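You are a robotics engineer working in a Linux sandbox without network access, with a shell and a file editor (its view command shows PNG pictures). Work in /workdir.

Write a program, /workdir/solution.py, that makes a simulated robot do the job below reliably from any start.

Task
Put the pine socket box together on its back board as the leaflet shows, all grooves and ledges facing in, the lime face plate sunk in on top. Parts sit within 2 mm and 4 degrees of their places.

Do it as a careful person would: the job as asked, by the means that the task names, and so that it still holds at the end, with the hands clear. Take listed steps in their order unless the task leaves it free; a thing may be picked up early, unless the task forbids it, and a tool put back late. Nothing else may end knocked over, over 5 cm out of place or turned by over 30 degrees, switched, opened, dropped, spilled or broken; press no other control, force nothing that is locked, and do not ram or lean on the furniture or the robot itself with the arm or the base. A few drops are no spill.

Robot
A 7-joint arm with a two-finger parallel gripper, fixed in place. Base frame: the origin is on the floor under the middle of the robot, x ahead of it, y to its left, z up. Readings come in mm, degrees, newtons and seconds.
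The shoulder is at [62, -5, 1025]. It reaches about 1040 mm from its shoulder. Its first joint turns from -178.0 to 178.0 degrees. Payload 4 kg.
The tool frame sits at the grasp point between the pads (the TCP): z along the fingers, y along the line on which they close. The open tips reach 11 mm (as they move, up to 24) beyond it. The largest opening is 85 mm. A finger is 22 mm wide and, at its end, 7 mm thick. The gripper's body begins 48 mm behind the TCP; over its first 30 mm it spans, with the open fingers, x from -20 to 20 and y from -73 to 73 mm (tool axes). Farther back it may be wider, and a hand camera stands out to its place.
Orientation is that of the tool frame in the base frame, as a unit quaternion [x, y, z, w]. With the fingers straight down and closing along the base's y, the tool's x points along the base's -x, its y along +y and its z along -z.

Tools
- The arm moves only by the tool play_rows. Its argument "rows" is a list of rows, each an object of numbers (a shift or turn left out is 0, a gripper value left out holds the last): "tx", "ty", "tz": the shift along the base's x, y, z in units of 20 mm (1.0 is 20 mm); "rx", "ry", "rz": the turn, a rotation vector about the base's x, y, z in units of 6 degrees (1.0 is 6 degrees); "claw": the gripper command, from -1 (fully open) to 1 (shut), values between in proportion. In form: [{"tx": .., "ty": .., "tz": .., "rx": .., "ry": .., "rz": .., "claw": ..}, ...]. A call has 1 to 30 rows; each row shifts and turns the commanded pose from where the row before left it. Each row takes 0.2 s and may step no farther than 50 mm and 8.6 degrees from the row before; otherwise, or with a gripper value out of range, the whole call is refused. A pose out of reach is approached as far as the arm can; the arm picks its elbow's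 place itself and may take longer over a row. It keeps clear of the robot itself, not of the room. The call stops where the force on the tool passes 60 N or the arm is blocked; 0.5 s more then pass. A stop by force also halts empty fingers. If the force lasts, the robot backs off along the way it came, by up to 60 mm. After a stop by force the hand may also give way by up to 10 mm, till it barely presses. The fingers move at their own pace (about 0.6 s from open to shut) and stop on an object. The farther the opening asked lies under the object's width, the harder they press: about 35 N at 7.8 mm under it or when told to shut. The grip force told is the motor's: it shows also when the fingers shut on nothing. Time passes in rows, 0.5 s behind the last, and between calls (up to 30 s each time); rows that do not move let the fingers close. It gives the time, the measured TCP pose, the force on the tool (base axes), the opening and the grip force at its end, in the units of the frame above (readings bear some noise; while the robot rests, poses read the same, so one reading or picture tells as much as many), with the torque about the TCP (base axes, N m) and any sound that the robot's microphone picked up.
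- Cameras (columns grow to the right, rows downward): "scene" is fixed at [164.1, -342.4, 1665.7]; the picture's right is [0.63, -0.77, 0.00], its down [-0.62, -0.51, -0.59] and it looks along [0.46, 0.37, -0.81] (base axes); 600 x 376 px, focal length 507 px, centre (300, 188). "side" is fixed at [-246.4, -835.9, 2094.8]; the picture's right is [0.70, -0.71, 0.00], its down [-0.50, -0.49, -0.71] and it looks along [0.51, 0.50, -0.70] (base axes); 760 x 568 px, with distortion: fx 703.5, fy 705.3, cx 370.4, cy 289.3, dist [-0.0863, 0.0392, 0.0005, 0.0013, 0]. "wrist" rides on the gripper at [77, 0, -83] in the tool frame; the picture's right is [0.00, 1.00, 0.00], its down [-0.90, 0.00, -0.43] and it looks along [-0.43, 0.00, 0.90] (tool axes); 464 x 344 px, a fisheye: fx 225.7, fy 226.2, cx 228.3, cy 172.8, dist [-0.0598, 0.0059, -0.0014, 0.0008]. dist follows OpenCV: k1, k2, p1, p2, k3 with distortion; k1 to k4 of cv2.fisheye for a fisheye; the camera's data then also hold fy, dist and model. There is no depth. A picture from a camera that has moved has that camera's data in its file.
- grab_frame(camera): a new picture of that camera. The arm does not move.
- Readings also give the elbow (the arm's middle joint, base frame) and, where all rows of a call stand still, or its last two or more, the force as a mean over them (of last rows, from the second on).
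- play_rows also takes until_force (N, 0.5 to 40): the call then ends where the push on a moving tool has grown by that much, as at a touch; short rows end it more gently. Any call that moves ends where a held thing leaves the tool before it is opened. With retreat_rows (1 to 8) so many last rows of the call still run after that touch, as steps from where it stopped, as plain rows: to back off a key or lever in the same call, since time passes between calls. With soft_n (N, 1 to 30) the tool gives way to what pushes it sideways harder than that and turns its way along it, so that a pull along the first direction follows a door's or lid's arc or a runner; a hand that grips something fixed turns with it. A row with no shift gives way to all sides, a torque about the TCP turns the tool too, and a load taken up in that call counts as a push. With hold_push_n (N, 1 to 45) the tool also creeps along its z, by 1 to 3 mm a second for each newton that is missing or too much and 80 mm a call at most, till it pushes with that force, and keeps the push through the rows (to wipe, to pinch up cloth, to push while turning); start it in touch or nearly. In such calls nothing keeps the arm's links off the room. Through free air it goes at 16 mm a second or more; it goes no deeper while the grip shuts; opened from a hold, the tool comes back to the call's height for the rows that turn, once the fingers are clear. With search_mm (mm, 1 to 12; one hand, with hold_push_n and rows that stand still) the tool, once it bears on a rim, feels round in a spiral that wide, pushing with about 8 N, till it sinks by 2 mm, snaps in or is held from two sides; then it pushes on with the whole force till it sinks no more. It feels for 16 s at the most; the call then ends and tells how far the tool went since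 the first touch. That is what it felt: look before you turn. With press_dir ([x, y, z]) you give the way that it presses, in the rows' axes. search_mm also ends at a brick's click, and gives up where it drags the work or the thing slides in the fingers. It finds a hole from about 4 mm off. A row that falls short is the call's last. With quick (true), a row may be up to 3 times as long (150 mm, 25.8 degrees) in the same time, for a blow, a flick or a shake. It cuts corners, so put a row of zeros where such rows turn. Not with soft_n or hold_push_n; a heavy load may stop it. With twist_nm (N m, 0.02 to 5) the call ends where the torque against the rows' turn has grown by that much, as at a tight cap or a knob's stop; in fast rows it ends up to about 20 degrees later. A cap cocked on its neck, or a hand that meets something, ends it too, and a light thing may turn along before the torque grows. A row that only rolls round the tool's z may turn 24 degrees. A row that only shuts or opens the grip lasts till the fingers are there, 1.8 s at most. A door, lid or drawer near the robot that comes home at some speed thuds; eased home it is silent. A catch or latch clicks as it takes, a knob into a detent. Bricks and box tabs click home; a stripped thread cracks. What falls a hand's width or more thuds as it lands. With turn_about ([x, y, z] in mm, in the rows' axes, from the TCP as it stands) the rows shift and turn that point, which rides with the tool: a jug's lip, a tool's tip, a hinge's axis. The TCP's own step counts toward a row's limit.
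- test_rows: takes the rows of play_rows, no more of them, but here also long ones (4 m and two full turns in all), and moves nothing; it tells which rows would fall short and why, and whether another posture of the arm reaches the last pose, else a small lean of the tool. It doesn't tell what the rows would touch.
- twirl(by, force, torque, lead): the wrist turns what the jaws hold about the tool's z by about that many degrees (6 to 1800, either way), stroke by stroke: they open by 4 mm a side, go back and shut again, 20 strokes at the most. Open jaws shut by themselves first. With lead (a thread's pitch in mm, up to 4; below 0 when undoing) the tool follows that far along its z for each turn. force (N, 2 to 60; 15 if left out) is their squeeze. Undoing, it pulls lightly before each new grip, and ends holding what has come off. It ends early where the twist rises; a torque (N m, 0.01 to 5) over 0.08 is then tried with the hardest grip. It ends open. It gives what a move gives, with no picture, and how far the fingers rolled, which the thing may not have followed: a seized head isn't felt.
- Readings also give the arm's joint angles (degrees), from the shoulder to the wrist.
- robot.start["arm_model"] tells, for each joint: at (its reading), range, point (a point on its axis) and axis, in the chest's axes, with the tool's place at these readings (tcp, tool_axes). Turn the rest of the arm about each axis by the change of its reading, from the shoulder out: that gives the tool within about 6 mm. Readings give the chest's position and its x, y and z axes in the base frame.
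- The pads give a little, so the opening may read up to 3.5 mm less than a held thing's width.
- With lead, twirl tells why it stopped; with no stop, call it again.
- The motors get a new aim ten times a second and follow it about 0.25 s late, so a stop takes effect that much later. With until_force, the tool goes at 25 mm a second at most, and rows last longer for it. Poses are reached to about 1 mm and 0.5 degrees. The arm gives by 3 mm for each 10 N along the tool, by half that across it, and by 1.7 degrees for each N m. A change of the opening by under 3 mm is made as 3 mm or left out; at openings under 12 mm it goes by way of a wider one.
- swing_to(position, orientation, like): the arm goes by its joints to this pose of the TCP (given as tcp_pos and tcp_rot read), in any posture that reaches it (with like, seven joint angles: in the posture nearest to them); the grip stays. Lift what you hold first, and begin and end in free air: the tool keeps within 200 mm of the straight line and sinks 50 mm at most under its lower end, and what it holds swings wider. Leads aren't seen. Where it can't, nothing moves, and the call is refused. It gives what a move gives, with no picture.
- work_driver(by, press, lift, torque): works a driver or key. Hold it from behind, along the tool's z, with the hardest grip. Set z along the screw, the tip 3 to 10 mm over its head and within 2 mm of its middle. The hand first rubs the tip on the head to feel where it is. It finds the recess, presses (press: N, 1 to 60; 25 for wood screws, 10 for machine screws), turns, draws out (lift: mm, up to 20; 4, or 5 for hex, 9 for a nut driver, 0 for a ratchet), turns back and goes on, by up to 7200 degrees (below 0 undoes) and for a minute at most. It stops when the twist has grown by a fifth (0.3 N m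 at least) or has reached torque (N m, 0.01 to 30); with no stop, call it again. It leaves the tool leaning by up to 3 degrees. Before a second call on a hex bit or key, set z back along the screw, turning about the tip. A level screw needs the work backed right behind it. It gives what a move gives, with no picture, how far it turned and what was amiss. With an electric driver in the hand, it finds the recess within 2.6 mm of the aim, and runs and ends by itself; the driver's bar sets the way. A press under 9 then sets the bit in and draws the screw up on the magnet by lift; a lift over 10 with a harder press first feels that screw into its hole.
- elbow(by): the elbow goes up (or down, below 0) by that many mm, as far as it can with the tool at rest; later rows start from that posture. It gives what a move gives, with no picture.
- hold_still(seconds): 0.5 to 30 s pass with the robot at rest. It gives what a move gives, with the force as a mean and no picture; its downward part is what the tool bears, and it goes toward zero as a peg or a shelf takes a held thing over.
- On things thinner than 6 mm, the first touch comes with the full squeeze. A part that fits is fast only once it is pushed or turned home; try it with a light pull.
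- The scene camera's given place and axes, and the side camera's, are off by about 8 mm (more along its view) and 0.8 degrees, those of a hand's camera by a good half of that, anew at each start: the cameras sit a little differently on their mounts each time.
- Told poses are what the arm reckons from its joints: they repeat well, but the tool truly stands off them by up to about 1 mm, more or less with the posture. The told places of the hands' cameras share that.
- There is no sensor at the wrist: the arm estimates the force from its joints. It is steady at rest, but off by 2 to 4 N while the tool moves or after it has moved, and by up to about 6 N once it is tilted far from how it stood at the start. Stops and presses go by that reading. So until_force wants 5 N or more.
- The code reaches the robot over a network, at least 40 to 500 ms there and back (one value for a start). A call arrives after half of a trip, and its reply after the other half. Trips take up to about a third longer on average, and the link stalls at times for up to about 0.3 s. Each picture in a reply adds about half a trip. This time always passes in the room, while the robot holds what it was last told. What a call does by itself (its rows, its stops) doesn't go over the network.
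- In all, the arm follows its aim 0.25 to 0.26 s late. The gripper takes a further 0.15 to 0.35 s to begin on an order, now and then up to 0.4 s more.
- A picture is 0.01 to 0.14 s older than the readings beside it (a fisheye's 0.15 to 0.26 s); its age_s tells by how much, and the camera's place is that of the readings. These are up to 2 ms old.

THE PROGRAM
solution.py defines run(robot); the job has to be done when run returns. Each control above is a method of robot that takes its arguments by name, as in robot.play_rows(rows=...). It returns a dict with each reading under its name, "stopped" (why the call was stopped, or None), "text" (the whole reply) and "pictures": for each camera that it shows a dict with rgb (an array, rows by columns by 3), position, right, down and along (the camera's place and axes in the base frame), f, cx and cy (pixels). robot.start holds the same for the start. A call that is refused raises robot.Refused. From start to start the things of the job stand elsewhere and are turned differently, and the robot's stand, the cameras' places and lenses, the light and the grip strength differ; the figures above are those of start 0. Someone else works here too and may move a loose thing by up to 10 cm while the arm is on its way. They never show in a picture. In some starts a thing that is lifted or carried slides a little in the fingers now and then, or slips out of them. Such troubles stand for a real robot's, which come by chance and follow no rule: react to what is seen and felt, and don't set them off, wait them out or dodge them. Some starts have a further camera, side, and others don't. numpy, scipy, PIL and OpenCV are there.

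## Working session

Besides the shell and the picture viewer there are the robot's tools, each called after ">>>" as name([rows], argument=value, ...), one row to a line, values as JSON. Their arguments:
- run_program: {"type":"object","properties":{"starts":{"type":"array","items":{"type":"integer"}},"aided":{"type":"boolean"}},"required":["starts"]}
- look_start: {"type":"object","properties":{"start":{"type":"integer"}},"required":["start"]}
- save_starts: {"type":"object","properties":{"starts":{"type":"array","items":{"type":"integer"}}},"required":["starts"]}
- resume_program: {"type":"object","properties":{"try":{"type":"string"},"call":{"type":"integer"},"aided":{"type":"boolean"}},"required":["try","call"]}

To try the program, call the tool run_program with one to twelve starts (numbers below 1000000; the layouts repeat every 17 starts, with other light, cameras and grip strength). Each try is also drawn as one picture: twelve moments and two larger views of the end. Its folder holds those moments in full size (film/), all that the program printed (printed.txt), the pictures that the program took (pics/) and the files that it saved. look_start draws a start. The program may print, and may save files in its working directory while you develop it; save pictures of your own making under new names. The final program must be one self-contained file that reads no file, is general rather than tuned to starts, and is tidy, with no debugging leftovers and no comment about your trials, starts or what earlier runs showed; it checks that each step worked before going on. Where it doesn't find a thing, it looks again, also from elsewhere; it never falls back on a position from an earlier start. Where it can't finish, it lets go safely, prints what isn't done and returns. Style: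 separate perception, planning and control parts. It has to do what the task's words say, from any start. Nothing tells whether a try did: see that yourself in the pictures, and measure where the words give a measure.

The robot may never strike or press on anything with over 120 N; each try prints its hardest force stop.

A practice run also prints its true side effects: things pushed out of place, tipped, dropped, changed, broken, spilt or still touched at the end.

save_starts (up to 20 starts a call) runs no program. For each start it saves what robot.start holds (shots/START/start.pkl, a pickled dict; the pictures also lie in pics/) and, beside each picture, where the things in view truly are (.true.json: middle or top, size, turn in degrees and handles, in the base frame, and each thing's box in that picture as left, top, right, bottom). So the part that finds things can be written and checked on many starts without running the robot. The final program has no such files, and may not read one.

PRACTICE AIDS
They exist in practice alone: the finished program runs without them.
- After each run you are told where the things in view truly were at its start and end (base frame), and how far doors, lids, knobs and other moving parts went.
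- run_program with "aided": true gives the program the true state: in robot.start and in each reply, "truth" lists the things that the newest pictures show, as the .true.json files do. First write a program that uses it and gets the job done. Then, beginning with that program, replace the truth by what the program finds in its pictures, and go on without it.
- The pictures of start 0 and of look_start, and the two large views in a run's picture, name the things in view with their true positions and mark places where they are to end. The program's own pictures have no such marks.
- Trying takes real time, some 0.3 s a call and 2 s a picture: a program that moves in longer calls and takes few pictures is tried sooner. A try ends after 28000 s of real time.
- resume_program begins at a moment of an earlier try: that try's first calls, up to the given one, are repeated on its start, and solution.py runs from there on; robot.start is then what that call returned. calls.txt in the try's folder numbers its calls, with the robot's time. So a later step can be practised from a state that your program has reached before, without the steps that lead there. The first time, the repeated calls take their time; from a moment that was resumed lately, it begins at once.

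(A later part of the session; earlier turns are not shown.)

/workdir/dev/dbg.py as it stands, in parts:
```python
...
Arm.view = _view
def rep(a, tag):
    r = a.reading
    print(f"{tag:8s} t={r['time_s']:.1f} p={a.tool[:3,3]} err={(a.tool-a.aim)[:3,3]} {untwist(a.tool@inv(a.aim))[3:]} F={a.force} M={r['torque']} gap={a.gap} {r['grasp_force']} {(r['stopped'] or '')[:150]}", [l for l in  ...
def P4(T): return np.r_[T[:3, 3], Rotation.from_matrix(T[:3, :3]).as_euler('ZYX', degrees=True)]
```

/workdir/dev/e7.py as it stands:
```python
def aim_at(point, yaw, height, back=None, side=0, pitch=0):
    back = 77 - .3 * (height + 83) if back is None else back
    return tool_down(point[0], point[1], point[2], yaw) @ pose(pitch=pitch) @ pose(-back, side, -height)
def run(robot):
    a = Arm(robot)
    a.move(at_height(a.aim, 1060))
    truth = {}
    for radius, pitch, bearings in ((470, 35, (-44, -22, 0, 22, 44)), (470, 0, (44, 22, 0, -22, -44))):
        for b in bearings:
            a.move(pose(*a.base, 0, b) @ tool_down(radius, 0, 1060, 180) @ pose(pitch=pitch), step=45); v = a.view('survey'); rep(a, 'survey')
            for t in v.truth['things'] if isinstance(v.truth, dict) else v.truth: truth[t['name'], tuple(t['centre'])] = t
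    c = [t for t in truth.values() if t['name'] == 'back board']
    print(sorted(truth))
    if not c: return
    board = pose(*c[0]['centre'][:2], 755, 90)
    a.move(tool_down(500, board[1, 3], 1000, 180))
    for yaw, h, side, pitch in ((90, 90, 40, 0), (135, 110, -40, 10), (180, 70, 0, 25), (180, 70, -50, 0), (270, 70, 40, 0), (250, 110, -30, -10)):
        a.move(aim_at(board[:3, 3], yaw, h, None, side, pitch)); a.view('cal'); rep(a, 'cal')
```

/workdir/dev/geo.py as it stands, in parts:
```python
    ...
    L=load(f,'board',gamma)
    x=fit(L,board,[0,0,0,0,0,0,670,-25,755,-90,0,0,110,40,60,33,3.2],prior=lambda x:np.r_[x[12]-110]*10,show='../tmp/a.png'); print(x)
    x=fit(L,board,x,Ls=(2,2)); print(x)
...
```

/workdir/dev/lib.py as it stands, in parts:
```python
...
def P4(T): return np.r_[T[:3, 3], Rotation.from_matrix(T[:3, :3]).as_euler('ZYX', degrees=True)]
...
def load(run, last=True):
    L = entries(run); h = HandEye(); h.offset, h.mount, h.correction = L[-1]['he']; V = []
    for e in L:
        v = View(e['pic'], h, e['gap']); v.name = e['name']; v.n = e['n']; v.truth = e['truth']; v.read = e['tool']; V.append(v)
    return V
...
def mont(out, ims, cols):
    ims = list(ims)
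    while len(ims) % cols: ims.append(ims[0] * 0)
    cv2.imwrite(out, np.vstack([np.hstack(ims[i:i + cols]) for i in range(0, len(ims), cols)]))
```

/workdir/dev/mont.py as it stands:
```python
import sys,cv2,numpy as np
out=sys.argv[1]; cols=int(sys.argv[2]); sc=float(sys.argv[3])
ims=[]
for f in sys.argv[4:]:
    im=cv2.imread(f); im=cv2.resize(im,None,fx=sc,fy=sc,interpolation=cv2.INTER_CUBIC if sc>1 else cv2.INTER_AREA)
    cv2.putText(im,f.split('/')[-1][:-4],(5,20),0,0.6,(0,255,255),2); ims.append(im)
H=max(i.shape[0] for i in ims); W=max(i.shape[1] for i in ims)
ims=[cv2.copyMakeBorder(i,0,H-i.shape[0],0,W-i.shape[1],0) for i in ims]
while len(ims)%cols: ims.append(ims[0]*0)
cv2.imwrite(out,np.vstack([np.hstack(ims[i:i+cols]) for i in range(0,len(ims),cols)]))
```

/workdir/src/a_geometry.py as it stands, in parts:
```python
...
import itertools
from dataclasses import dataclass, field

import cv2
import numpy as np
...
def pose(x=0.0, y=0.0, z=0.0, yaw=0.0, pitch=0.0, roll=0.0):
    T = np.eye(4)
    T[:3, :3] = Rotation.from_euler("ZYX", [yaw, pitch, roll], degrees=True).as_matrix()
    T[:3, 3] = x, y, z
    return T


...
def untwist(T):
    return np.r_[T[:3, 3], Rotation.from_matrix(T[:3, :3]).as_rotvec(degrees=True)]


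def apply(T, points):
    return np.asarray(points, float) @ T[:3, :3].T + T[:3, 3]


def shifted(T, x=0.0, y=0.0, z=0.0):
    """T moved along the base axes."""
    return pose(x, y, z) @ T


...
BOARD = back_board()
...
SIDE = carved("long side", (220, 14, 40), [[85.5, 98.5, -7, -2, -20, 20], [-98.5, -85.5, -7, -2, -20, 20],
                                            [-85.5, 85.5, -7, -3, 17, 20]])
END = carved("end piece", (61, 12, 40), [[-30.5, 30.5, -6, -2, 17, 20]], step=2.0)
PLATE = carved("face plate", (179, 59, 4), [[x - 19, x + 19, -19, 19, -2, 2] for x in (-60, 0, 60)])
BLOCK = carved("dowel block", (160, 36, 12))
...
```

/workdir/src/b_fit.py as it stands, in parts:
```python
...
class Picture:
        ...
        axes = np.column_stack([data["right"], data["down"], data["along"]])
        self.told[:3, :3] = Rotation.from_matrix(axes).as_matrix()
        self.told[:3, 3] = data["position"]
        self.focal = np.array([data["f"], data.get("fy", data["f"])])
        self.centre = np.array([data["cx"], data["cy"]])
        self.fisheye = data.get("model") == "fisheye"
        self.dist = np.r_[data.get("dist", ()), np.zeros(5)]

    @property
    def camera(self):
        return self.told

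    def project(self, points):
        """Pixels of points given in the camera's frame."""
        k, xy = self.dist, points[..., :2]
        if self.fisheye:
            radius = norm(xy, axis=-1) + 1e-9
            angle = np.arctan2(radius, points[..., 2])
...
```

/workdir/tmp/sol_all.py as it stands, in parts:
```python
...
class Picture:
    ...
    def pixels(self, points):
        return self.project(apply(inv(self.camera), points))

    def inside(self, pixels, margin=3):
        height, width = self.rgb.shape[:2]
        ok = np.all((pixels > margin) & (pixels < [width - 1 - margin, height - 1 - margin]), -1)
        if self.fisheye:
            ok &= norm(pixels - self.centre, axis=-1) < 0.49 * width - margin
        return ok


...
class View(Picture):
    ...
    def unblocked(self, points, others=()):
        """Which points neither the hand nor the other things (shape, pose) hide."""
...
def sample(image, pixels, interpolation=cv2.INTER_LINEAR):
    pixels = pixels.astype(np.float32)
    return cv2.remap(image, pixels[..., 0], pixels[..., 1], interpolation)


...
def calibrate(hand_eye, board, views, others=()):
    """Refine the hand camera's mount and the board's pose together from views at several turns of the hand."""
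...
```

```bash
cd /workdir; ls runs/009_start17 | grep -v '^v0'; sed -i 's/^def rep(a, tag):/_OUT = open("log.txt", "w", buffering=1)\ndef log(*a): print(*a, file=_OUT)\ndef rep(a, tag):/; s/^    print(f"{tag:8s}/    log(f"{tag:8s}/' dev/dbg.py; sed -i 's/print(sorted/log(sorted/' dev/e7.py; cat src/a_geometry.py src/b_fit.py src/e_arm.py dev/dbg.py dev/e7.py > solution.py; python dev/mont.py tmp/a.png 4 1 runs/009_start17/v0*.png
```

```text
calls.txt
film
film.png
pics
printed.txt
solution.py
views.pkl
```

>>> run_program(starts=[26,27,28,29,30,31,32,33], aided=true)

```text
start 26: the program ran to its end; ended at 82 s after 50 calls; force stops 0; side effects: none; picture: runs/010_start26/film.png
truly, at the start (base frame, mm): long side middle [703.0, -258.0, 760.0], turned 177.0 degrees; end piece middle [670.0, 95.0, 760.0], turned 32.0 degrees; long side middle [683.0, -352.0, 760.0], turned -26.0 degrees; end piece middle [598.0, 155.0, 760.0], turned 86.0 degrees; lime face plate middle [620.0, 301.0, 754.0], turned -111.0 degrees; dowel block middle [595.0, 25.0, 746.0], turned -76.0 degrees; back board middle [720.0, -75.0, 749.0], turned -90.0 degrees; plate rest middle [620.0, 301.0, 746.0], turned -111.0 degrees
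truly, at the end (base frame, mm): dowel middle [580.0, 83.0, 759.0], turned -76.0 degrees; dowel middle [590.0, 45.0, 759.0], turned -76.0 degrees; dowel middle [600.0, 6.0, 759.0], turned -76.0 degrees; dowel middle [610.0, -33.0, 759.0], turned -76.0 degrees; long side middle [703.0, -258.0, 760.0], turned 177.0 degrees; end piece middle [670.0, 95.0, 760.0], turned 32.0 degrees; long side middle [683.0, -352.0, 760.0], turned -26.0 degrees; end piece middle [598.0, 155.0, 760.0], turned 86.0 degrees; lime face plate middle [620.0, 301.0, 754.0], turned -111.0 degrees; back board middle [720.0, -75.0, 749.0], turned -90.0 degrees; dowel block middle [595.0, 25.0, 746.0], turned -76.0 degrees; socket box leaflet middle [823.0, 284.0, 873.0], turned -86.0 degrees; plate rest middle [620.0, 301.0, 746.0], turned -111.0 degrees

start 27: the program ran to its end; ended at 64 s after 50 calls; force stops 0; side effects: none; picture: runs/010_start27/film.png
truly, at the start (base frame, mm): dowel middle [608.0, 118.0, 759.0], turned -114.0 degrees; dowel middle [592.0, 81.0, 759.0], turned -114.0 degrees; dowel middle [575.0, 45.0, 759.0], turned -114.0 degrees; dowel middle [559.0, 8.0, 759.0], turned -114.0 degrees; long side middle [868.0, 56.0, 760.0], turned -87.0 degrees; end piece middle [584.0, 257.0, 760.0], turned -109.0 degrees; long side middle [634.0, -153.0, 760.0], turned -50.0 degrees; end piece middle [668.0, 268.0, 760.0], turned -106.0 degrees; lime face plate middle [595.0, 393.0, 754.0], turned -93.0 degrees; clip-in switch middle [555.0, -352.0, 750.0], turned -93.0 degrees; clip-in switch middle [460.0, -352.0, 750.0], turned -85.0 degrees; dowel block middle [584.0, 63.0, 746.0], turned -114.0 degrees; clip-in blank middle [650.0, -352.0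, 748.0], turned -86.0 degrees; clip-in switch middle [555.0, -417.0, 750.0], turned -96.0 degrees; clip-in switch middle [460.0, -417.0, 750.0], turned -87.0 degrees; clip-in switch middle [650.0, -417.0, 750.0], turned -90.0 degrees
truly, at the end (base frame, mm): dowel middle [608.0, 118.0, 759.0], turned -114.0 degrees; dowel middle [592.0, 81.0, 759.0], turned -114.0 degrees; dowel middle [575.0, 45.0, 759.0], turned -114.0 degrees; dowel middle [559.0, 8.0, 759.0], turned -114.0 degrees; long side middle [868.0, 56.0, 760.0], turned -87.0 degrees; end piece middle [584.0, 257.0, 760.0], turned -109.0 degrees; long side middle [634.0, -153.0, 760.0], turned -50.0 degrees; end piece middle [668.0, 268.0, 760.0], turned -106.0 degrees; lime face plate middle [595.0, 393.0, 754.0], turned -93.0 degrees; back board middle [720.0, 75.0, 749.0], turned -90.0 degrees; dowel block middle [584.0, 63.0, 746.0], turned -114.0 degrees; plate rest middle [595.0, 393.0, 746.0], turned -93.0 degrees; socket box leaflet middle [830.0, 428.0, 873.0], turned -89.0 degrees

start 28: the program ran to its end; ended at 64 s after 51 calls; force stops 0; side effects: none; picture: runs/010_start28/film.png
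truly, at the start (base frame, mm): dowel middle [431.0, 13.0, 759.0], turned -76.0 degrees; dowel middle [440.0, -25.0, 759.0], turned -76.0 degrees; dowel middle [450.0, -64.0, 759.0], turned -76.0 degrees; dowel middle [460.0, -103.0, 759.0], turned -76.0 degrees; long side middle [482.0, -356.0, 760.0], turned 168.0 degrees; end piece middle [422.0, 155.0, 760.0], turned 15.0 degrees; long side middle [534.0, -261.0, 760.0], turned 156.0 degrees; end piece middle [380.0, 68.0, 760.0], turned -169.0 degrees; lime face plate middle [421.0, 328.0, 754.0], turned -102.0 degrees; socket box leaflet middle [655.0, 289.0, 873.0], turned -92.0 degrees; plate rest middle [421.0, 328.0, 746.0], turned -102.0 degrees; red tape gun middle [408.0, 602.0, 769.0], turned 5.0 degrees
truly, at the end (base frame, mm): dowel middle [431.0, 13.0, 759.0], turned -76.0 degrees; dowel middle [440.0, -25.0, 759.0], turned -76.0 degrees; dowel middle [450.0, -64.0, 759.0], turned -76.0 degrees; dowel middle [460.0, -103.0, 759.0], turned -76.0 degrees; long side middle [482.0, -356.0, 760.0], turned 168.0 degrees; end piece middle [422.0, 155.0, 760.0], turned 15.0 degrees; long side middle [534.0, -261.0, 760.0], turned 156.0 degrees; end piece middle [380.0, 68.0, 760.0], turned -169.0 degrees; lime face plate middle [421.0, 328.0, 754.0], turned -102.0 degrees; back board middle [570.0, -75.0, 749.0], turned -90.0 degrees; dowel block middle [445.0, -45.0, 746.0], turned -76.0 degrees; socket box leaflet middle [655.0, 289.0, 873.0], turned -92.0 degrees; plate rest middle [421.0, 328.0, 746.0], turned -102.0 degrees

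start 29: the program ran to its end; ended at 74 s after 51 calls; force stops 0; side effects: none; picture: runs/010_start29/film.png
truly, at the start (base frame, mm): dowel middle [492.0, -8.0, 759.0], turned -73.0 degrees; dowel middle [504.0, -47.0, 759.0], turned -73.0 degrees; long side middle [621.0, -290.0, 760.0], turned -176.0 degrees; end piece middle [552.0, -199.0, 760.0], turned 172.0 degrees; long side middle [641.0, -386.0, 760.0], turned -32.0 degrees; end piece middle [566.0, 98.0, 760.0], turned 130.0 degrees; lime face plate middle [564.0, 277.0, 754.0], turned -86.0 degrees; plate rest middle [564.0, 277.0, 746.0], turned -86.0 degrees; dowel block middle [510.0, -66.0, 746.0], turned -73.0 degrees; socket box leaflet middle [753.0, 229.0, 873.0], turned -98.0 degrees
truly, at the end (base frame, mm): dowel middle [492.0, -8.0, 759.0], turned -73.0 degrees; dowel middle [504.0, -47.0, 759.0], turned -73.0 degrees; dowel middle [516.0, -85.0, 759.0], turned -73.0 degrees; dowel middle [528.0, -123.0, 759.0], turned -73.0 degrees; long side middle [621.0, -290.0, 760.0], turned -176.0 degrees; end piece middle [552.0, -199.0, 760.0], turned 172.0 degrees; long side middle [641.0, -386.0, 760.0], turned -32.0 degrees; end piece middle [566.0, 98.0, 760.0], turned 130.0 degrees; lime face plate middle [564.0, 277.0, 754.0], turned -86.0 degrees; back board middle [670.0, -125.0, 749.0], turned -90.0 degrees; dowel block middle [510.0, -66.0, 746.0], turned -73.0 degrees; socket box leaflet middle [753.0, 229.0, 873.0], turned -98.0 degrees; plate rest middle [564.0, 277.0, 746.0], turned -86.0 degrees

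start 30: the program ran to its end; ended at 70 s after 51 calls; force stops 0; side effects: none; picture: runs/010_start30/film.png
truly, at the start (base frame, mm): long side middle [774.0, -290.0, 760.0], turned 174.0 degrees; end piece middle [630.0, 43.0, 760.0], turned 176.0 degrees; long side middle [629.0, -392.0, 760.0], turned -28.0 degrees; end piece middle [556.0, 80.0, 760.0], turned -85.0 degrees; lime face plate middle [602.0, 262.0, 754.0], turned -70.0 degrees; plate rest middle [602.0, 262.0, 746.0], turned -70.0 degrees; dowel block middle [566.0, -85.0, 746.0], turned -107.0 degrees; socket box leaflet middle [818.0, 284.0, 873.0], turned -95.0 degrees
truly, at the end (base frame, mm): dowel middle [583.0, -28.0, 759.0], turned -107.0 degrees; dowel middle [571.0, -66.0, 759.0], turned -107.0 degrees; dowel middle [560.0, -104.0, 759.0], turned -107.0 degrees; long side middle [774.0, -290.0, 760.0], turned 174.0 degrees; end piece middle [630.0, 43.0, 760.0], turned 176.0 degrees; long side middle [629.0, -392.0, 760.0], turned -28.0 degrees; end piece middle [556.0, 80.0, 760.0], turned -85.0 degrees; lime face plate middle [602.0, 262.0, 754.0], turned -70.0 degrees; back board middle [720.0, -75.0, 749.0], turned -90.0 degrees; dowel block middle [566.0, -85.0, 746.0], turned -107.0 degrees; plate rest middle [602.0, 262.0, 746.0], turned -70.0 degrees; socket box leaflet middle [818.0, 284.0, 873.0], turned -95.0 degrees

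start 31: the program ran to its end; ended at 66 s after 51 calls; force stops 0; side effects: none; picture: runs/010_start31/film.png
truly, at the start (base frame, mm): dowel middle [497.0, 50.0, 759.0], turned -100.0 degrees; dowel middle [490.0, 10.0, 759.0], turned -100.0 degrees; dowel middle [483.0, -29.0, 759.0], turned -100.0 degrees; dowel middle [476.0, -69.0, 759.0], turned -100.0 degrees; long side middle [532.0, -187.0, 760.0], turned -18.0 degrees; end piece middle [445.0, 351.0, 760.0], turned -139.0 degrees; long side middle [574.0, -298.0, 760.0], turned -27.0 degrees; end piece middle [450.0, 130.0, 760.0], turned -24.0 degrees; lime face plate middle [547.0, 332.0, 754.0], turned -73.0 degrees; plate rest middle [547.0, 332.0, 746.0], turned -73.0 degrees; dowel block middle [486.0, -10.0, 746.0], turned -100.0 degrees; back board middle [620.0, 25.0, 749.0], turned -90.0 degrees; socket box leaflet middle [731.0, 385.0, 873.0], turned -90.0 degrees
truly, at the end (base frame, mm): dowel middle [497.0, 50.0, 759.0], turned -100.0 degrees; dowel middle [490.0, 10.0, 759.0], turned -100.0 degrees; dowel middle [483.0, -29.0, 759.0], turned -100.0 degrees; dowel middle [476.0, -69.0, 759.0], turned -100.0 degrees; long side middle [532.0, -187.0, 760.0], turned -18.0 degrees; end piece middle [445.0, 351.0, 760.0], turned -139.0 degrees; long side middle [574.0, -298.0, 760.0], turned -27.0 degrees; end piece middle [450.0, 130.0, 760.0], turned -24.0 degrees; lime face plate middle [547.0, 332.0, 754.0], turned -73.0 degrees; back board middle [620.0, 25.0, 749.0], turned -90.0 degrees; dowel block middle [486.0, -10.0, 746.0], turned -100.0 degrees; plate rest middle [547.0, 332.0, 746.0], turned -73.0 degrees; socket box leaflet middle [731.0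, 385.0, 873.0], turned -90.0 degrees

start 32: the program ran to its end; ended at 73 s after 50 calls; force stops 0; side effects: none; picture: runs/010_start32/film.png
truly, at the start (base frame, mm): dowel middle [481.0, -125.0, 759.0], turned -74.0 degrees; dowel middle [492.0, -164.0, 759.0], turned -74.0 degrees; dowel middle [503.0, -202.0, 759.0], turned -74.0 degrees; dowel middle [514.0, -241.0, 759.0], turned -74.0 degrees; long side middle [669.0, -329.0, 760.0], turned -5.0 degrees; end piece middle [502.0, 79.0, 760.0], turned -8.0 degrees; long side middle [517.0, -409.0, 760.0], turned -20.0 degrees; end piece middle [463.0, 170.0, 760.0], turned -59.0 degrees; lime face plate middle [545.0, 270.0, 754.0], turned -92.0 degrees; dowel block middle [497.0, -183.0, 746.0], turned -74.0 degrees; clip-in switch middle [360.0, -552.0, 750.0], turned -85.0 degrees; clip-in switch middle [455.0, -552.0, 750.0], turned -93.0 degrees; clip-in switch middle [360.0, -617.0, 750.0], turned -87.0 degrees; clip-in blank middle [550.0, -552.0, 748.0], turned -86.0 degrees; clip-in switch middle [455.0, -617.0, 750.0], turned -96.0 degrees; back board middle [620.0, -125.0, 749.0], turned -90.0 degrees
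truly, at the end (base frame, mm): dowel middle [481.0, -125.0, 759.0], turned -74.0 degrees; dowel middle [492.0, -164.0, 759.0], turned -74.0 degrees; dowel middle [503.0, -202.0, 759.0], turned -74.0 degrees; dowel middle [514.0, -241.0, 759.0], turned -74.0 degrees; long side middle [669.0, -329.0, 760.0], turned -5.0 degrees; end piece middle [502.0, 79.0, 760.0], turned -8.0 degrees; long side middle [517.0, -409.0, 760.0], turned -20.0 degrees; end piece middle [463.0, 170.0, 760.0], turned -59.0 degrees; lime face plate middle [545.0, 270.0, 754.0], turned -92.0 degrees; back board middle [620.0, -125.0, 749.0], turned -90.0 degrees; dowel block middle [497.0, -183.0, 746.0], turned -74.0 degrees; socket box leaflet middle [710.0, 231.0, 873.0], turned -94.0 degrees; plate rest middle [545.0, 270.0, 746.0], turned -92.0 degrees

start 33: the program ran to its end; ended at 68 s after 51 calls; force stops 0; side effects: none; picture: runs/010_start33/film.png
truly, at the start (base frame, mm): dowel middle [492.0, -10.0, 759.0], turned -79.0 degrees; dowel middle [499.0, -49.0, 759.0], turned -79.0 degrees; dowel middle [507.0, -88.0, 759.0], turned -79.0 degrees; dowel middle [515.0, -127.0, 759.0], turned -79.0 degrees; long side middle [608.0, -200.0, 760.0], turned 177.0 degrees; end piece middle [577.0, 100.0, 760.0], turned -175.0 degrees; long side middle [633.0, -318.0, 760.0], turned 28.0 degrees; end piece middle [584.0, -26.0, 760.0], turned -155.0 degrees; lime face plate middle [603.0, 272.0, 754.0], turned -81.0 degrees; plate rest middle [603.0, 272.0, 746.0], turned -81.0 degrees; dowel block middle [503.0, -69.0, 746.0], turned -79.0 degrees
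truly, at the end (base frame, mm): dowel middle [492.0, -10.0, 759.0], turned -79.0 degrees; dowel middle [499.0, -49.0, 759.0], turned -79.0 degrees; dowel middle [507.0, -88.0, 759.0], turned -79.0 degrees; dowel middle [515.0, -127.0, 759.0], turned -79.0 degrees; long side middle [608.0, -200.0, 760.0], turned 177.0 degrees; end piece middle [577.0, 100.0, 760.0], turned -175.0 degrees; long side middle [633.0, -318.0, 760.0], turned 28.0 degrees; end piece middle [584.0, -26.0, 760.0], turned -155.0 degrees; lime face plate middle [603.0, 272.0, 754.0], turned -81.0 degrees; back board middle [670.0, -25.0, 749.0], turned -90.0 degrees; dowel block middle [503.0, -69.0, 746.0], turned -79.0 degrees; plate rest middle [603.0, 272.0, 746.0], turned -81.0 degrees; socket box leaflet middle [781.0, 335.0, 873.0], turned -90.0 degrees
```

View /workdir/tmp/a.png

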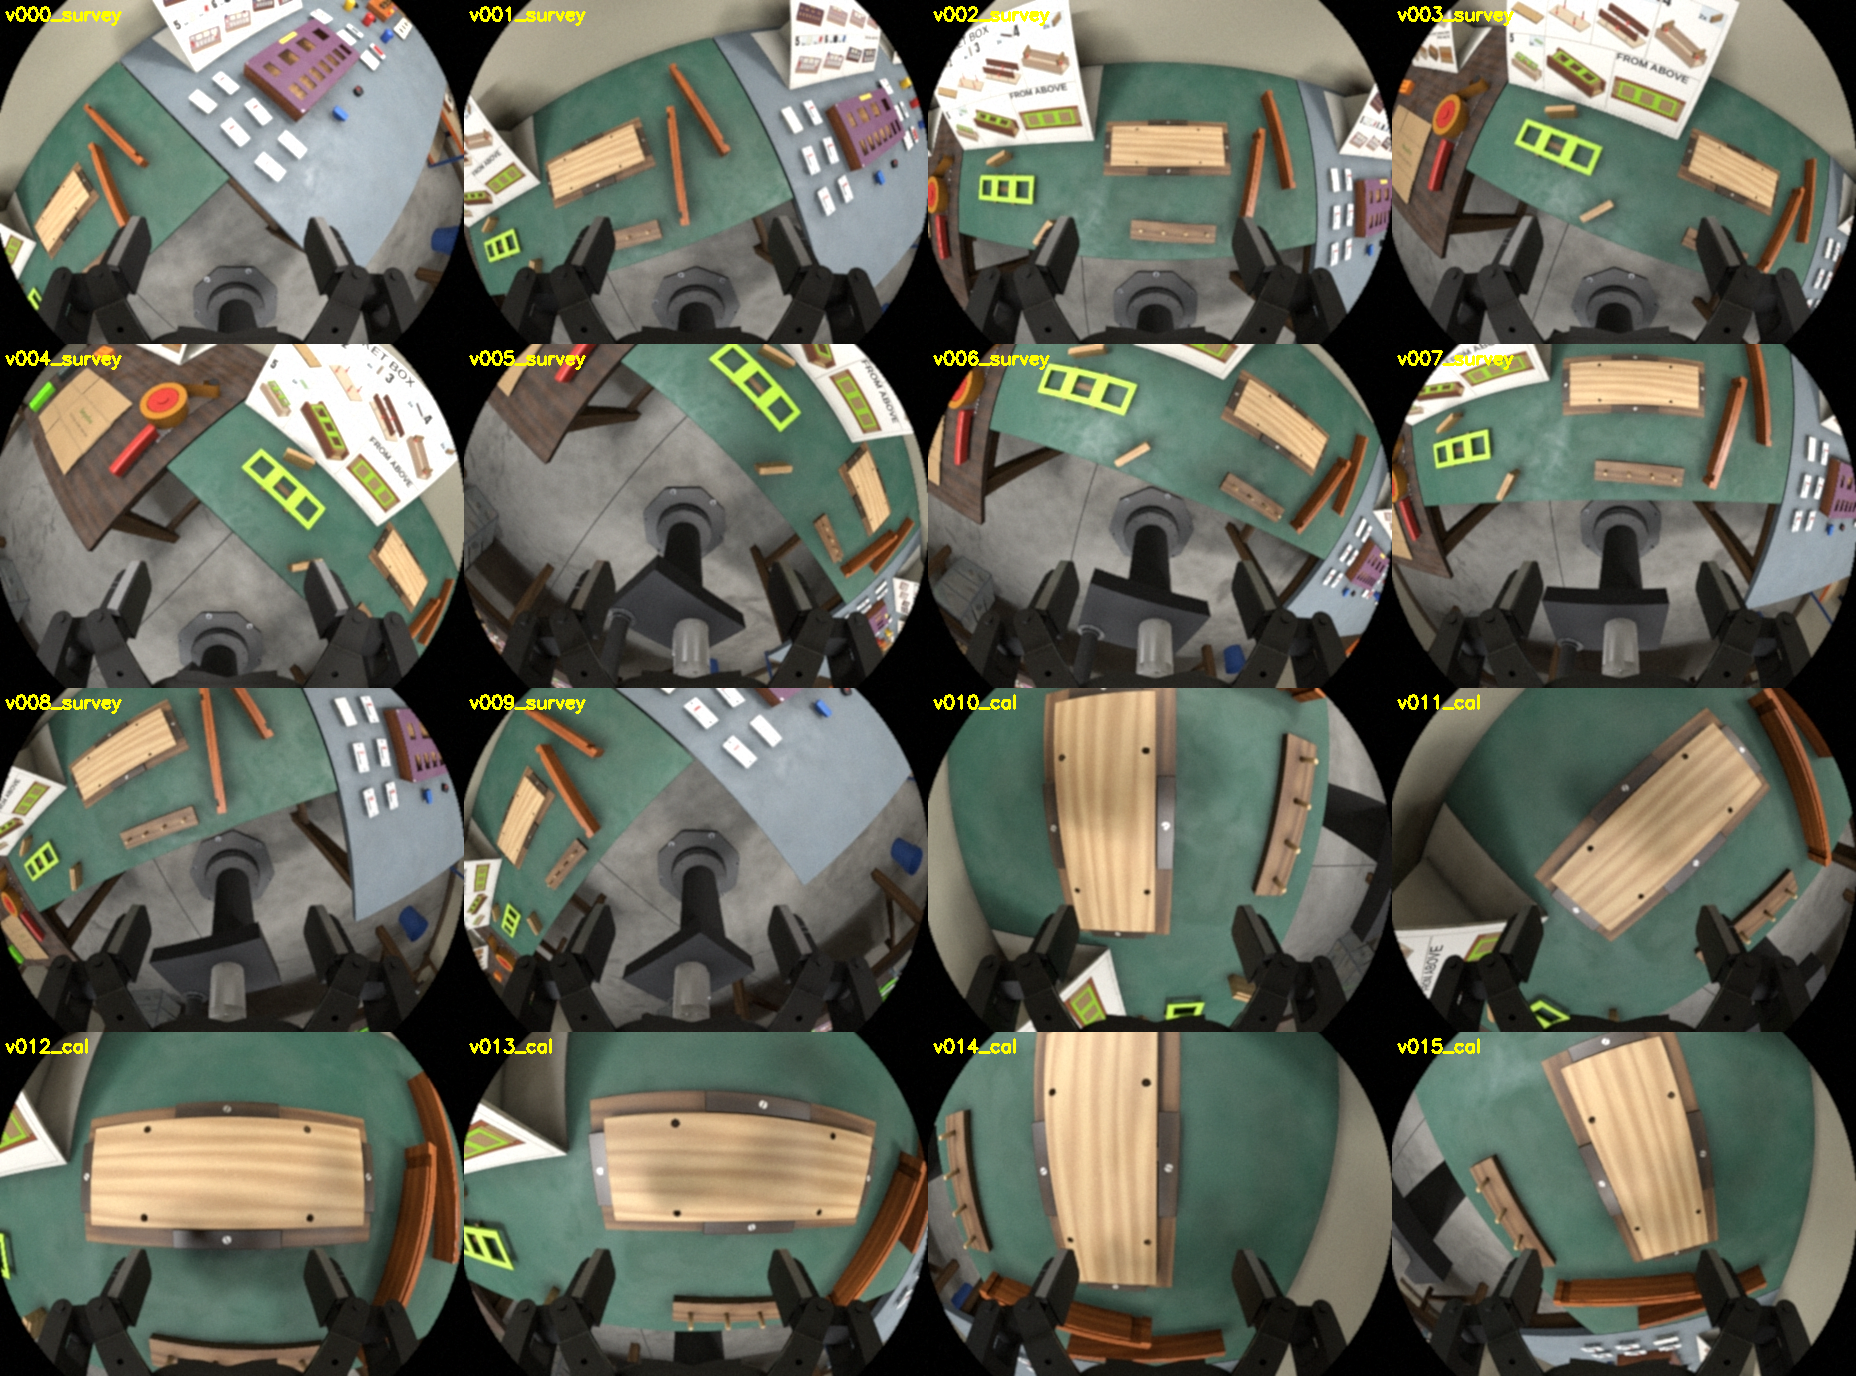

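```bash
cd /workdir/dev; cat > m2.py <<'E'
from lib import *
RUNS=[f'009_start{s}' for s in range(17,26)]+[f'010_start{s}' for s in range(26,34)]
if __name__=='__main__':
    ims=[]
    for r in RUNS:
        V=load(r); im=V[2].rgb[:240,:,::-1].copy(); cv2.putText(im,r[-2:],(5,20),0,.6,(0,255,255),2); ims.append(im)
        px=V[2].rgb.reshape(-1,3).astype(float); g=(px[:,1]>1.2*px[:,0])&(px[:,1]>px[:,2])&(px[:,1]>30)&(px[:,2]>.6*px[:,1])
        q=np.log(px[g]/px[g][:,1:2]); print(r,np.median(px[g],0),np.percentile(q[:,0],[5,50,95]),np.percentile(q[:,2],[5,50,95]))
    mont('../tmp/a.png',ims,4)
E
python m2.py
```

```text
009_start17 [ 91. 121. 106.] [-0.4  -0.28 -0.21] [-0.17 -0.13 -0.1 ]
009_start18 [ 84. 108.  86.] [-0.34 -0.24 -0.19] [-0.26 -0.22 -0.19]
009_start19 [ 83. 106.  86.] [-0.37 -0.25 -0.19] [-0.25 -0.21 -0.18]
009_start20 [73. 96. 83.] [-0.39 -0.27 -0.2 ] [-0.19 -0.14 -0.11]
009_start21 [ 88. 116. 101.] [-0.39 -0.28 -0.21] [-0.19 -0.15 -0.11]
009_start22 [69. 91. 82.] [-0.39 -0.28 -0.21] [-0.15 -0.11 -0.08]
009_start23 [ 81. 109.  96.] [-0.42 -0.3  -0.23] [-0.17 -0.13 -0.09]
009_start24 [63. 83. 73.] [-0.42 -0.3  -0.22] [-0.18 -0.13 -0.09]
009_start25 [74. 94. 80.] [-0.34 -0.24 -0.19] [-0.21 -0.16 -0.13]
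010_start26 [ 83. 107.  88.] [-0.38 -0.26 -0.2 ] [-0.23 -0.19 -0.16]
010_start27 [ 80. 104.  89.] [-0.38 -0.27 -0.2 ] [-0.2  -0.16 -0.12]
010_start28 [64. 92. 82.] [-0.48 -0.37 -0.26] [-0.16 -0.11 -0.06]
010_start29 [ 77. 100.  79.] [-0.41 -0.28 -0.2 ] [-0.3  -0.24 -0.19]
010_start30 [ 76. 103.  89.] [-0.43 -0.31 -0.22] [-0.2  -0.15 -0.11]
010_start31 [70. 91. 79.] [-0.39 -0.28 -0.2 ] [-0.19 -0.15 -0.1 ]
010_start32 [ 99. 126. 109.] [-0.35 -0.25 -0.19] [-0.18 -0.14 -0.11]
010_start33 [68. 93. 77.] [-0.43 -0.31 -0.22] [-0.23 -0.19 -0.15]
```

View /workdir/tmp/a.png

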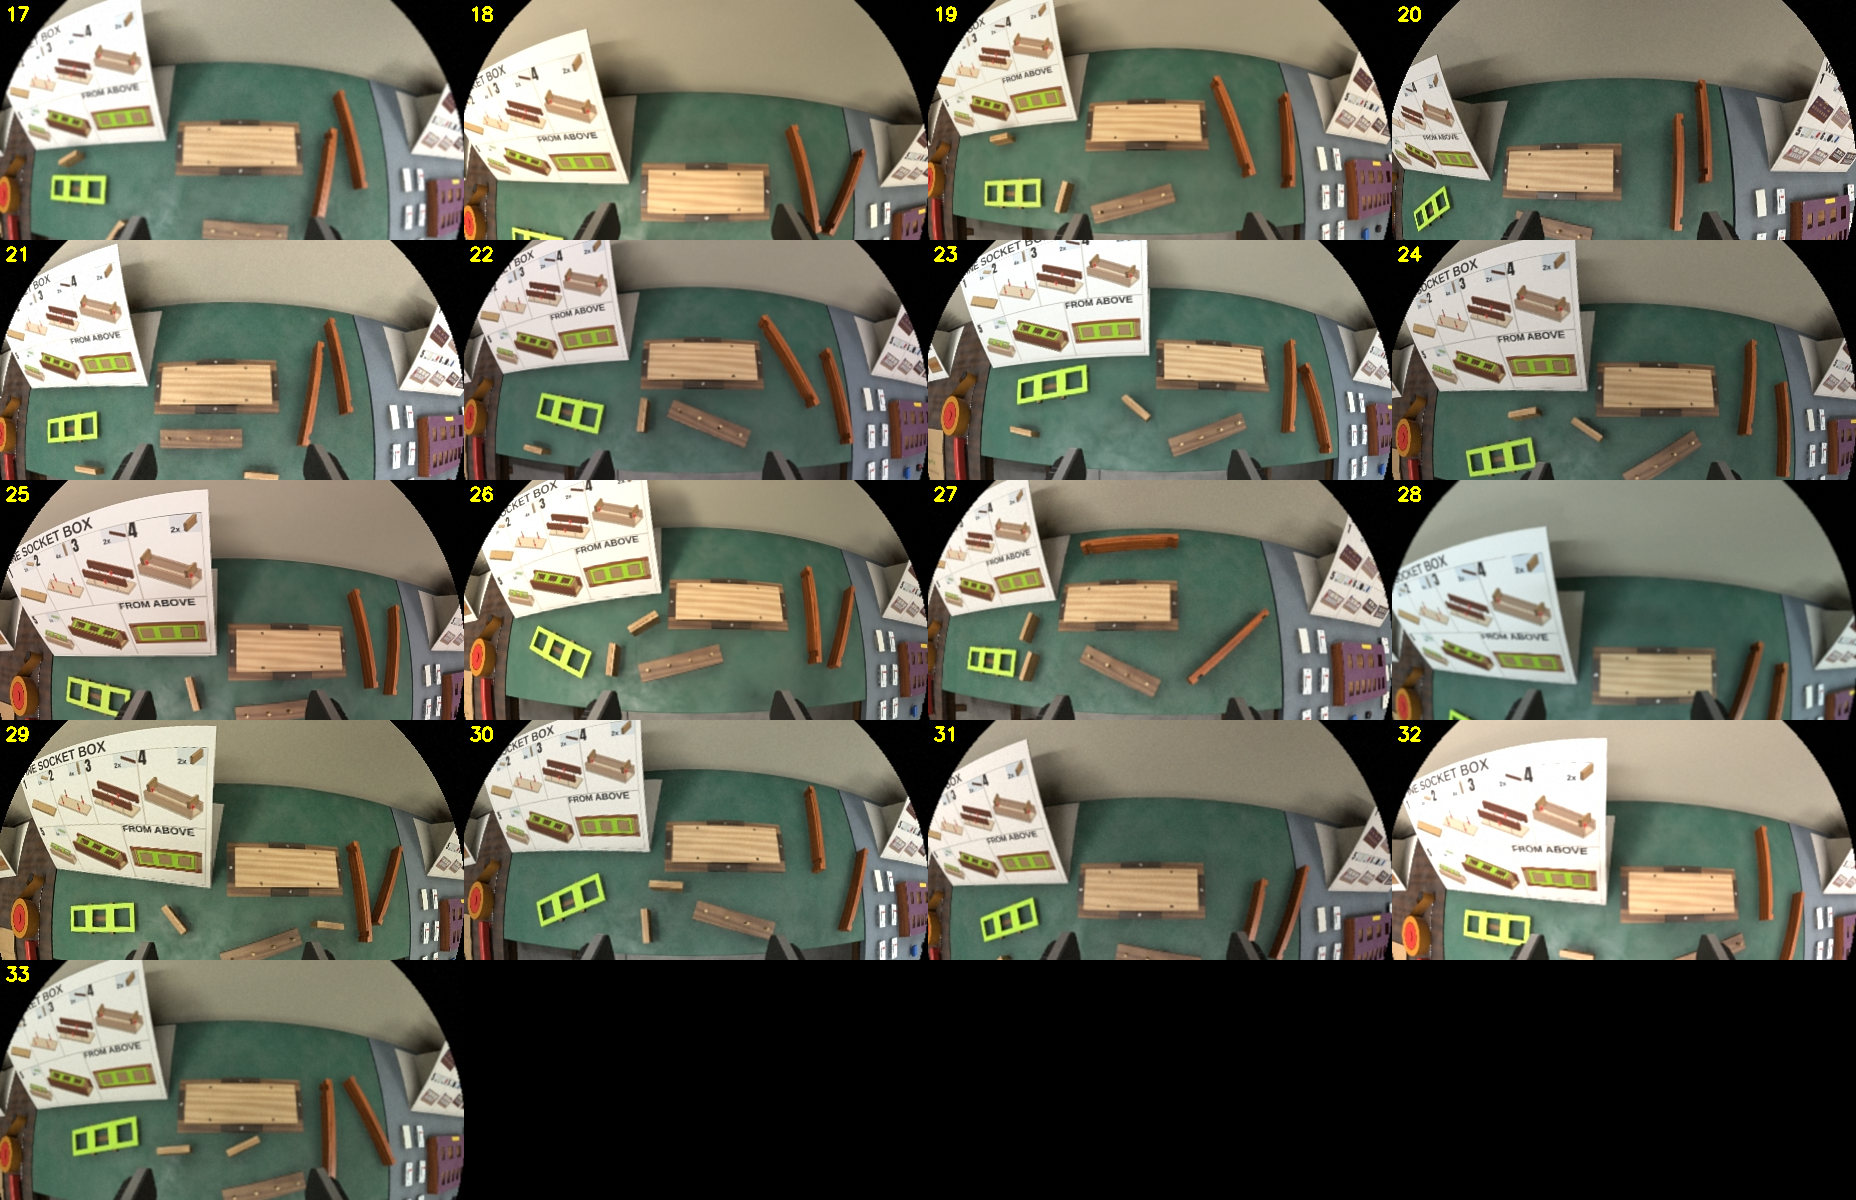

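```bash
cd /workdir/dev; cat > m3.py <<'E'
from lib import *
from m2 import RUNS
def truth(V):
    T={}
    for v in V:
        for t in (v.truth['things'] if isinstance(v.truth,dict) else v.truth): T[t['name'],tuple(t['centre'])]=t
    return list(T.values())
SH={'long side':(SIDE,0),'end piece':(END,-90),'lime face plate':(PLATE,0),'dowel block':(BLOCK,0),'back board':(BOARD,0)}
def tpose(t):
    T=pose(*t['centre'],t['yaw']+SH[t['name']][1]); return shifted(T,z=6) if t['name']=='back board' else T
if __name__=='__main__':
  S={}
  for r in RUNS:
    V=load(r); h=V[0].hand_eye; h.pairs=[(v.read,v.told) for v in V]; TT=truth(V)
    b=[tpose(t) for t in TT if t['name']=='back board'][0]
    f=calibrate(h,b,V[10:]); print(r,P4(inv(b)@f.pose),'%.2f'%f.support,untwist(h.correction),h.offset[:2,3])
    px=V[2].image.reshape(-1,3); g=(px[:,1]>1.15*px[:,0])&(px[:,1]>px[:,2])&(px[:,1]>30)&(px[:,2]>.6*px[:,1]); ref=np.median(px[g],0); gain=ref[1]/ref*np.exp([-.28,0,-.15])
    for t in TT:
        if t['name'] in SH:
            s=SH[t['name']][0]; P=np.c_[np.linspace(-.4,.4,20)*s.size[0],np.full(20,24 if s is PLATE else 2),np.full(20,s.high[2])]
        elif 'leaflet' in t['name']: P=np.c_[np.linspace(-190,190,20),np.full(20,-92),np.full(20,-125)]
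        else: continue
        P=apply(tpose(t) if t['name'] in SH else pose(*t['centre'],t['yaw']),P)
        for v in V:
            u=v.pixels(P); ok=v.inside(u)&v.unblocked(P)
            if ok.any():
                c=sample(v.image,u[ok][None])[0]*gain+5; S.setdefault(t['name'],[]).append(np.c_[np.log(c[:,[0,2]]/c[:,1:2]),c[:,1]])
  for k,a in S.items(): print(k,np.percentile(np.vstack(a),[2,10,50,90,98],axis=0).T.tolist().__class__ and np.percentile(np.vstack(a),[2,10,50,90,98],axis=0).T.round(2).tolist())
E
python m3.py
```

```text
009_start17 [-0.39  0.08 -0.18  0.11 -0.01 -0.01] 0.92 [ 0.47 -2.04  4.33 -0.28  0.19 -0.15] [1.67 0.33]
009_start18 [-0.4  -0.13 -0.07 -0.09  0.02  0.1 ] 0.93 [-0.85  4.62  1.56 -0.57 -0.33 -0.38] [-1.35 -0.25]
009_start19 [-0.39  0.11 -0.37 -0.05  0.01 -0.05] 0.95 [-5.5   0.3   0.24  0.27 -0.25  0.29] [1.03 1.39]
009_start20 [-0.55  0.04 -0.23 -0.11  0.04  0.06] 0.94 [ 0.67  2.53  3.83  0.47 -0.25 -0.19] [-1.95 -0.72]
009_start21 [-1.35 -2.63  0.23  0.07 -0.07 -0.08] 0.89 [-0.84  5.01 -4.43 -0.05 -0.15 -0.05] [-0.59 -1.7 ]
009_start22 [-1.46  0.58 -0.63  0.18 -0.06  0.11] 0.95 [ 2.48  1.11 -0.69  0.16  0.09 -0.34] [ 0.59 -1.91]
009_start23 [ 0.22  0.06 -0.53  0.02 -0.1   0.05] 0.95 [ 0.02  1.74 -7.32  0.24  0.06 -0.5 ] [ 0.04 -2.31]
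009_start24 [-1.33  0.79 -0.24  0.13 -0.07  0.12] 0.96 [-5.73 -4.38  3.14  0.11 -0.1  -0.17] [ 0.7  -1.31]
009_start25 [ 0.6  -1.03 -0.88 -0.1  -0.09 -0.07] 0.95 [-1.14  1.21  0.13 -0.02  0.07  0.07] [0.41 1.4 ]
010_start26 [-0.33  0.34 -0.14  0.06  0.01  0.02] 0.95 [-0.51  1.59 -0.18  0.26 -0.43 -0.04] [-1.61 -1.32]
010_start27 [ 0.09 -0.62 -1.01 -0.17 -0.07  0.05] 0.94 [ 3.52 -1.65  1.09 -0.    0.36 -0.49] [-1.79 -0.43]
010_start28 [ 0.68 -0.05 -0.41  0.05 -0.03  0.08] 0.93 [ 1.05 -0.04 -3.51 -0.36  0.24 -0.37] [ 1.59 -0.77]
010_start29 [ 0.23 -0.08 -0.13  0.07 -0.05  0.08] 0.95 [-0.34 -7.01 -5.04 -0.5  -0.03 -0.13] [ 2.08 -0.65]
010_start30 [ 0.24 -0.   -0.66 -0.13 -0.12  0.  ] 0.95 [1.63 0.17 2.3  0.47 0.11 0.11] [ 0.65 -2.06]
010_start31 [ 0.29  0.58  0.02 -0.16 -0.09  0.09] 0.94 [ 1.06  0.45 -2.32  0.08  0.59 -0.06] [ 0.72 -1.56]
010_start32 [ 0.52 -0.69  0.   -0.16 -0.07 -0.12] 0.94 [-0.98 -0.27 -0.99  0.49  0.08  0.04] [-0.32  2.14]
010_start33 [-0.96  0.53 -0.33  0.04 -0.02  0.02] 0.94 [-1.78  1.89 -0.1  -0.16  0.16 -0.07] [0.73 1.29]
long side [[0.27, 0.35, 0.49, 0.57, 0.6], [-0.62, -0.56, -0.45, -0.28, -0.17], [79.28, 87.87, 104.75, 124.61, 148.89]]
end piece [[0.09, 0.15, 0.2, 0.23, 0.25], [-0.39, -0.36, -0.31, -0.26, -0.24], [122.35, 138.75, 164.77, 188.19, 212.5]]
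lime face plate [[-0.24, -0.22, -0.18, -0.1, -0.05], [-1.12, -1.05, -0.88, -0.7, -0.59], [205.62, 225.12, 251.51, 260.0, 260.0]]
dowel block [[0.17, 0.18, 0.22, 0.26, 0.31], [-0.42, -0.34, -0.25, -0.2, -0.17], [64.54, 83.75, 115.77, 144.7, 169.12]]
back board [[0.06, 0.15, 0.17, 0.2, 0.21], [-0.34, -0.32, -0.29, -0.26, -0.24], [130.54, 148.99, 182.5, 209.78, 233.41]]
socket box leaflet [[-0.04, -0.02, 0.01, 0.03, 0.04], [-0.08, -0.07, -0.06, -0.04, -0.01], [166.76, 191.5, 217.16, 252.75, 260.0]]
```

```bash
cd /workdir; cat > src/c_find.py <<'E'
# ======================================================================
# Perception: finding things on the table by colour and outline
# ======================================================================

GREEN, TAN, RED, LIME, WHITE = range(5)


def ramp(value, zero, one):
    return np.clip((value - zero) / (one - zero), 0, 1)


def colour_classes(image):
    """How much each pixel looks like the table, pale wood, red wood, the face plate and paper.

    The table's green serves as the white balance.
    """
    logs = np.log(image + 5)
    red, blue = logs[..., 0] - logs[..., 1], logs[..., 2] - logs[..., 1]
    table = (red < -0.14) & (blue < -0.03) & (blue > -0.42) & (image[..., 1] > 30)
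    level = 100.0
    if table.mean() > 0.02:
        red, blue = red - np.median(red[table]) - 0.26, blue - np.median(blue[table]) - 0.14
        level = np.median(image[..., 1][table])
    return np.dstack([
        ramp(red, -0.07, -0.15) * ramp(blue, 0.0, -0.05) * ramp(blue, -0.55, -0.4),
        ramp(red, -0.02, 0.08) * ramp(red, 0.42, 0.32) * ramp(blue, -0.08, -0.16),
        ramp(red, 0.24, 0.36),
        ramp(blue, -0.4, -0.6) * ramp(red, 0.1, 0.0),
        ramp(abs(red), 0.16, 0.1) * ramp(abs(blue + 0.04), 0.16, 0.1) * ramp(image[..., 1] / level, 1.3, 1.6),
    ]).astype(np.float32)


class Overview:
    """Bird's-eye maps of the colour classes, averaged over several views."""

    def __init__(self, views, low, high, cell=2.0, others=()):
        self.views, self.cell, self.others = views, cell, others
        self.grid = np.dstack(np.meshgrid(*(np.arange(a, b, cell) for a, b in zip(low, high))))

    def layer(self, z):
        """The classes on a level plane, and how many views show each cell."""
        points = np.dstack([self.grid, np.full(self.grid.shape[:2], z)])
        coarse = points[::3, ::3]
        total, count = 0.0, 0.0
        for view in self.views:
            pixels = view.pixels(points)
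            free = view.unblocked(coarse.reshape(-1, 3), self.others).reshape(coarse.shape[:2])
            seen = view.inside(pixels) & free.repeat(3, 0).repeat(3, 1)[:points.shape[0], :points.shape[1]]
            classes = np.dstack([sample(view.classes[..., c], pixels) for c in range(5)])
            total, count = total + classes * seen[..., None], count + seen
        return total / np.maximum(count, 1)[..., None], count

    def matches(self, z, colour, inside, around, yaws, count):
        """The best (score, pose) where a stencil has the colour inside it and bare table around it.

        inside and around are masks at 1 mm a pixel, about their middle.
        """
        classes, seen = self.layer(z)
        filled = np.where(seen > 0, classes[..., colour] ** 2, 0.4).astype(np.float32)
        bare = np.where(seen > 0, 1 - (1 - classes[..., GREEN]) ** 3, 0.5).astype(np.float32)
        side = 2 * int(norm(inside.shape) / self.cell / 2) + 1
        best, best_yaw = np.zeros(seen.shape), np.zeros(seen.shape)
        for yaw in yaws:
            turn = cv2.getRotationMatrix2D(tuple((np.array(inside.shape[::-1]) - 1) / 2), -yaw, 1 / self.cell)
            turn[:, 2] += (side - np.array(inside.shape[::-1])) / 2
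            score = 1.0
            for layer, mask in ((filled, inside), (bare, around)):
                kernel = cv2.warpAffine(cv2.blur(mask.astype(np.float32), (2, 2)), turn, (side, side))
                score = score * cv2.filter2D(layer, -1, kernel / kernel.sum(), borderType=cv2.BORDER_CONSTANT)
            best_yaw[score > best] = yaw
            best = np.maximum(best, score)
        found = []
        for _ in range(count):
            cell = np.unravel_index(best.argmax(), best.shape)
            found.append((best[cell], pose(*self.grid[cell], z, best_yaw[cell])))
            best[norm(self.grid - self.grid[cell], axis=2) < 12 + max(inside.shape) / 10] = 0
        return found


def stencil(boxes, margin):
    """Masks of the boxes' footprint and of a band that runs round it at the margin."""
    half = np.ceil(np.abs(boxes).max(0)[[1, 3]] + margin + 6)
    x, y = np.meshgrid(*(np.arange(-h, h + 1) for h in half))
    inside = np.any([(x >= b[0]) & (x <= b[1]) & (y >= b[2]) & (y <= b[3]) for b in boxes], 0)
    distance = ndimage.distance_transform_edt(~inside)
    return inside, (distance > margin) & (distance <= margin + 5)


def find_table(views):
    """The green top as (pose of its middle, half sizes); its height is where the views agree best on it."""
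    overview = Overview(views, (150, -900), (1150, 900), 6.0)

    def agreement(z):
        classes, seen = overview.layer(z)
        green = classes[..., GREEN] * (seen > 1)
        return np.square(green).sum() / (green.sum() + 1)

    z = max(np.arange(600.0, 881.0, 20.0), key=agreement)
    z = max(z + np.arange(-15.0, 16.0, 5.0), key=agreement)
    green = ndimage.binary_opening(overview.layer(z)[0][..., GREEN] > 0.3, iterations=2)
    labels, count = ndimage.label(ndimage.binary_dilation(green, iterations=6))
    if not count:
        return None
    cells = overview.grid[green & (labels == 1 + np.bincount(labels.ravel())[1:].argmax())]
    middle, size, yaw = cv2.minAreaRect(cells.astype(np.float32))
    return pose(*middle, z, yaw), np.array(size) / 2
E
python - <<'E'
s=open('/workdir/src/b_fit.py').read()
s=s.replace('''    @property
    def uncorrected(self):''','''    @cached_property
    def classes(self):
        return colour_classes(self.image)

    @property
    def uncorrected(self):''')
open('/workdir/src/b_fit.py','w').write(s)
s=open('/workdir/src/a_geometry.py').read()
s=s.replace("from dataclasses import dataclass, field\n","from dataclasses import dataclass, field\nfrom functools import cached_property\n")
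open('/workdir/src/a_geometry.py','w').write(s)
E
cat > dev/m4.py <<'E'
from m3 import *
import time
ims=[]
for r in RUNS:
    V=load(r); TT=truth(V); t0=time.time(); b=[tpose(t) for t in TT if t['name']=='back board'][0]
    T,half=find_table(V[:10]); c=apply(T,[[sx*half[0],sy*half[1],0] for sx in(1,-1) for sy in (1,-1)]); lo,hi=c.min(0)[:2],c.max(0)[:2]
    print(r,P4(T)[2:4],lo-b[:2,3],hi-b[:2,3],'%.1f'%(time.time()-t0))
    if r[-2:] in('17','28','27','32'):
        o=Overview(V[:10],lo-30,lo+[520,1020])
        for z in(741,779):
            L,n=o.layer(z); im=L@np.array([[0,90,0],[120,180,220],[0,0,220],[0,255,160],[255,255,255]]); ims.append(np.clip(im,0,255).astype(np.uint8))
mont('../tmp/a.png',[cv2.resize(i,None,fx=1.8,fy=1.8) for i in ims],4)
E
cd dev; python m4.py
```

```text
009_start17 [750.     0.41] [-220.6  -360.46] [209.5  579.93] 3.6
009_start18 [740.   0.] [-216. -371.] [222. 583.] 4.7
009_start19 [750.   0.] [-222. -361.] [204. 569.] 4.6
009_start20 [750.  90.] [-218. -365.] [202. 571.] 5.0
009_start21 [745.  90.] [-220. -361.] [206. 575.] 5.1
009_start22 [745.  90.] [-222. -359.] [210. 577.] 3.8
009_start23 [740.  90.] [-222. -361.] [204. 575.] 4.8
009_start24 [755.  90.] [-220. -357.] [200. 567.] 5.1
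009_start25 [750.  90.] [-218. -355.] [202. 575.] 4.4
010_start26 [750.  90.] [-222. -363.] [204. 567.] 4.5
010_start27 [745.   0.] [-228. -357.] [210. 585.] 6.1
010_start28 [745.  90.] [-216. -357.] [210. 579.] 6.5
010_start29 [750.  90.] [-220. -355.] [200. 569.] 4.2
010_start30 [750.  90.] [-222. -357.] [198. 573.] 4.9
010_start31 [745.  90.] [-218. -361.] [214. 581.] 4.7
010_start32 [750.  90.] [-224. -349.] [196. 575.] 4.8
010_start33 [740.     0.38] [-220.24 -361.78] [221.02 585.84] 6.1
```

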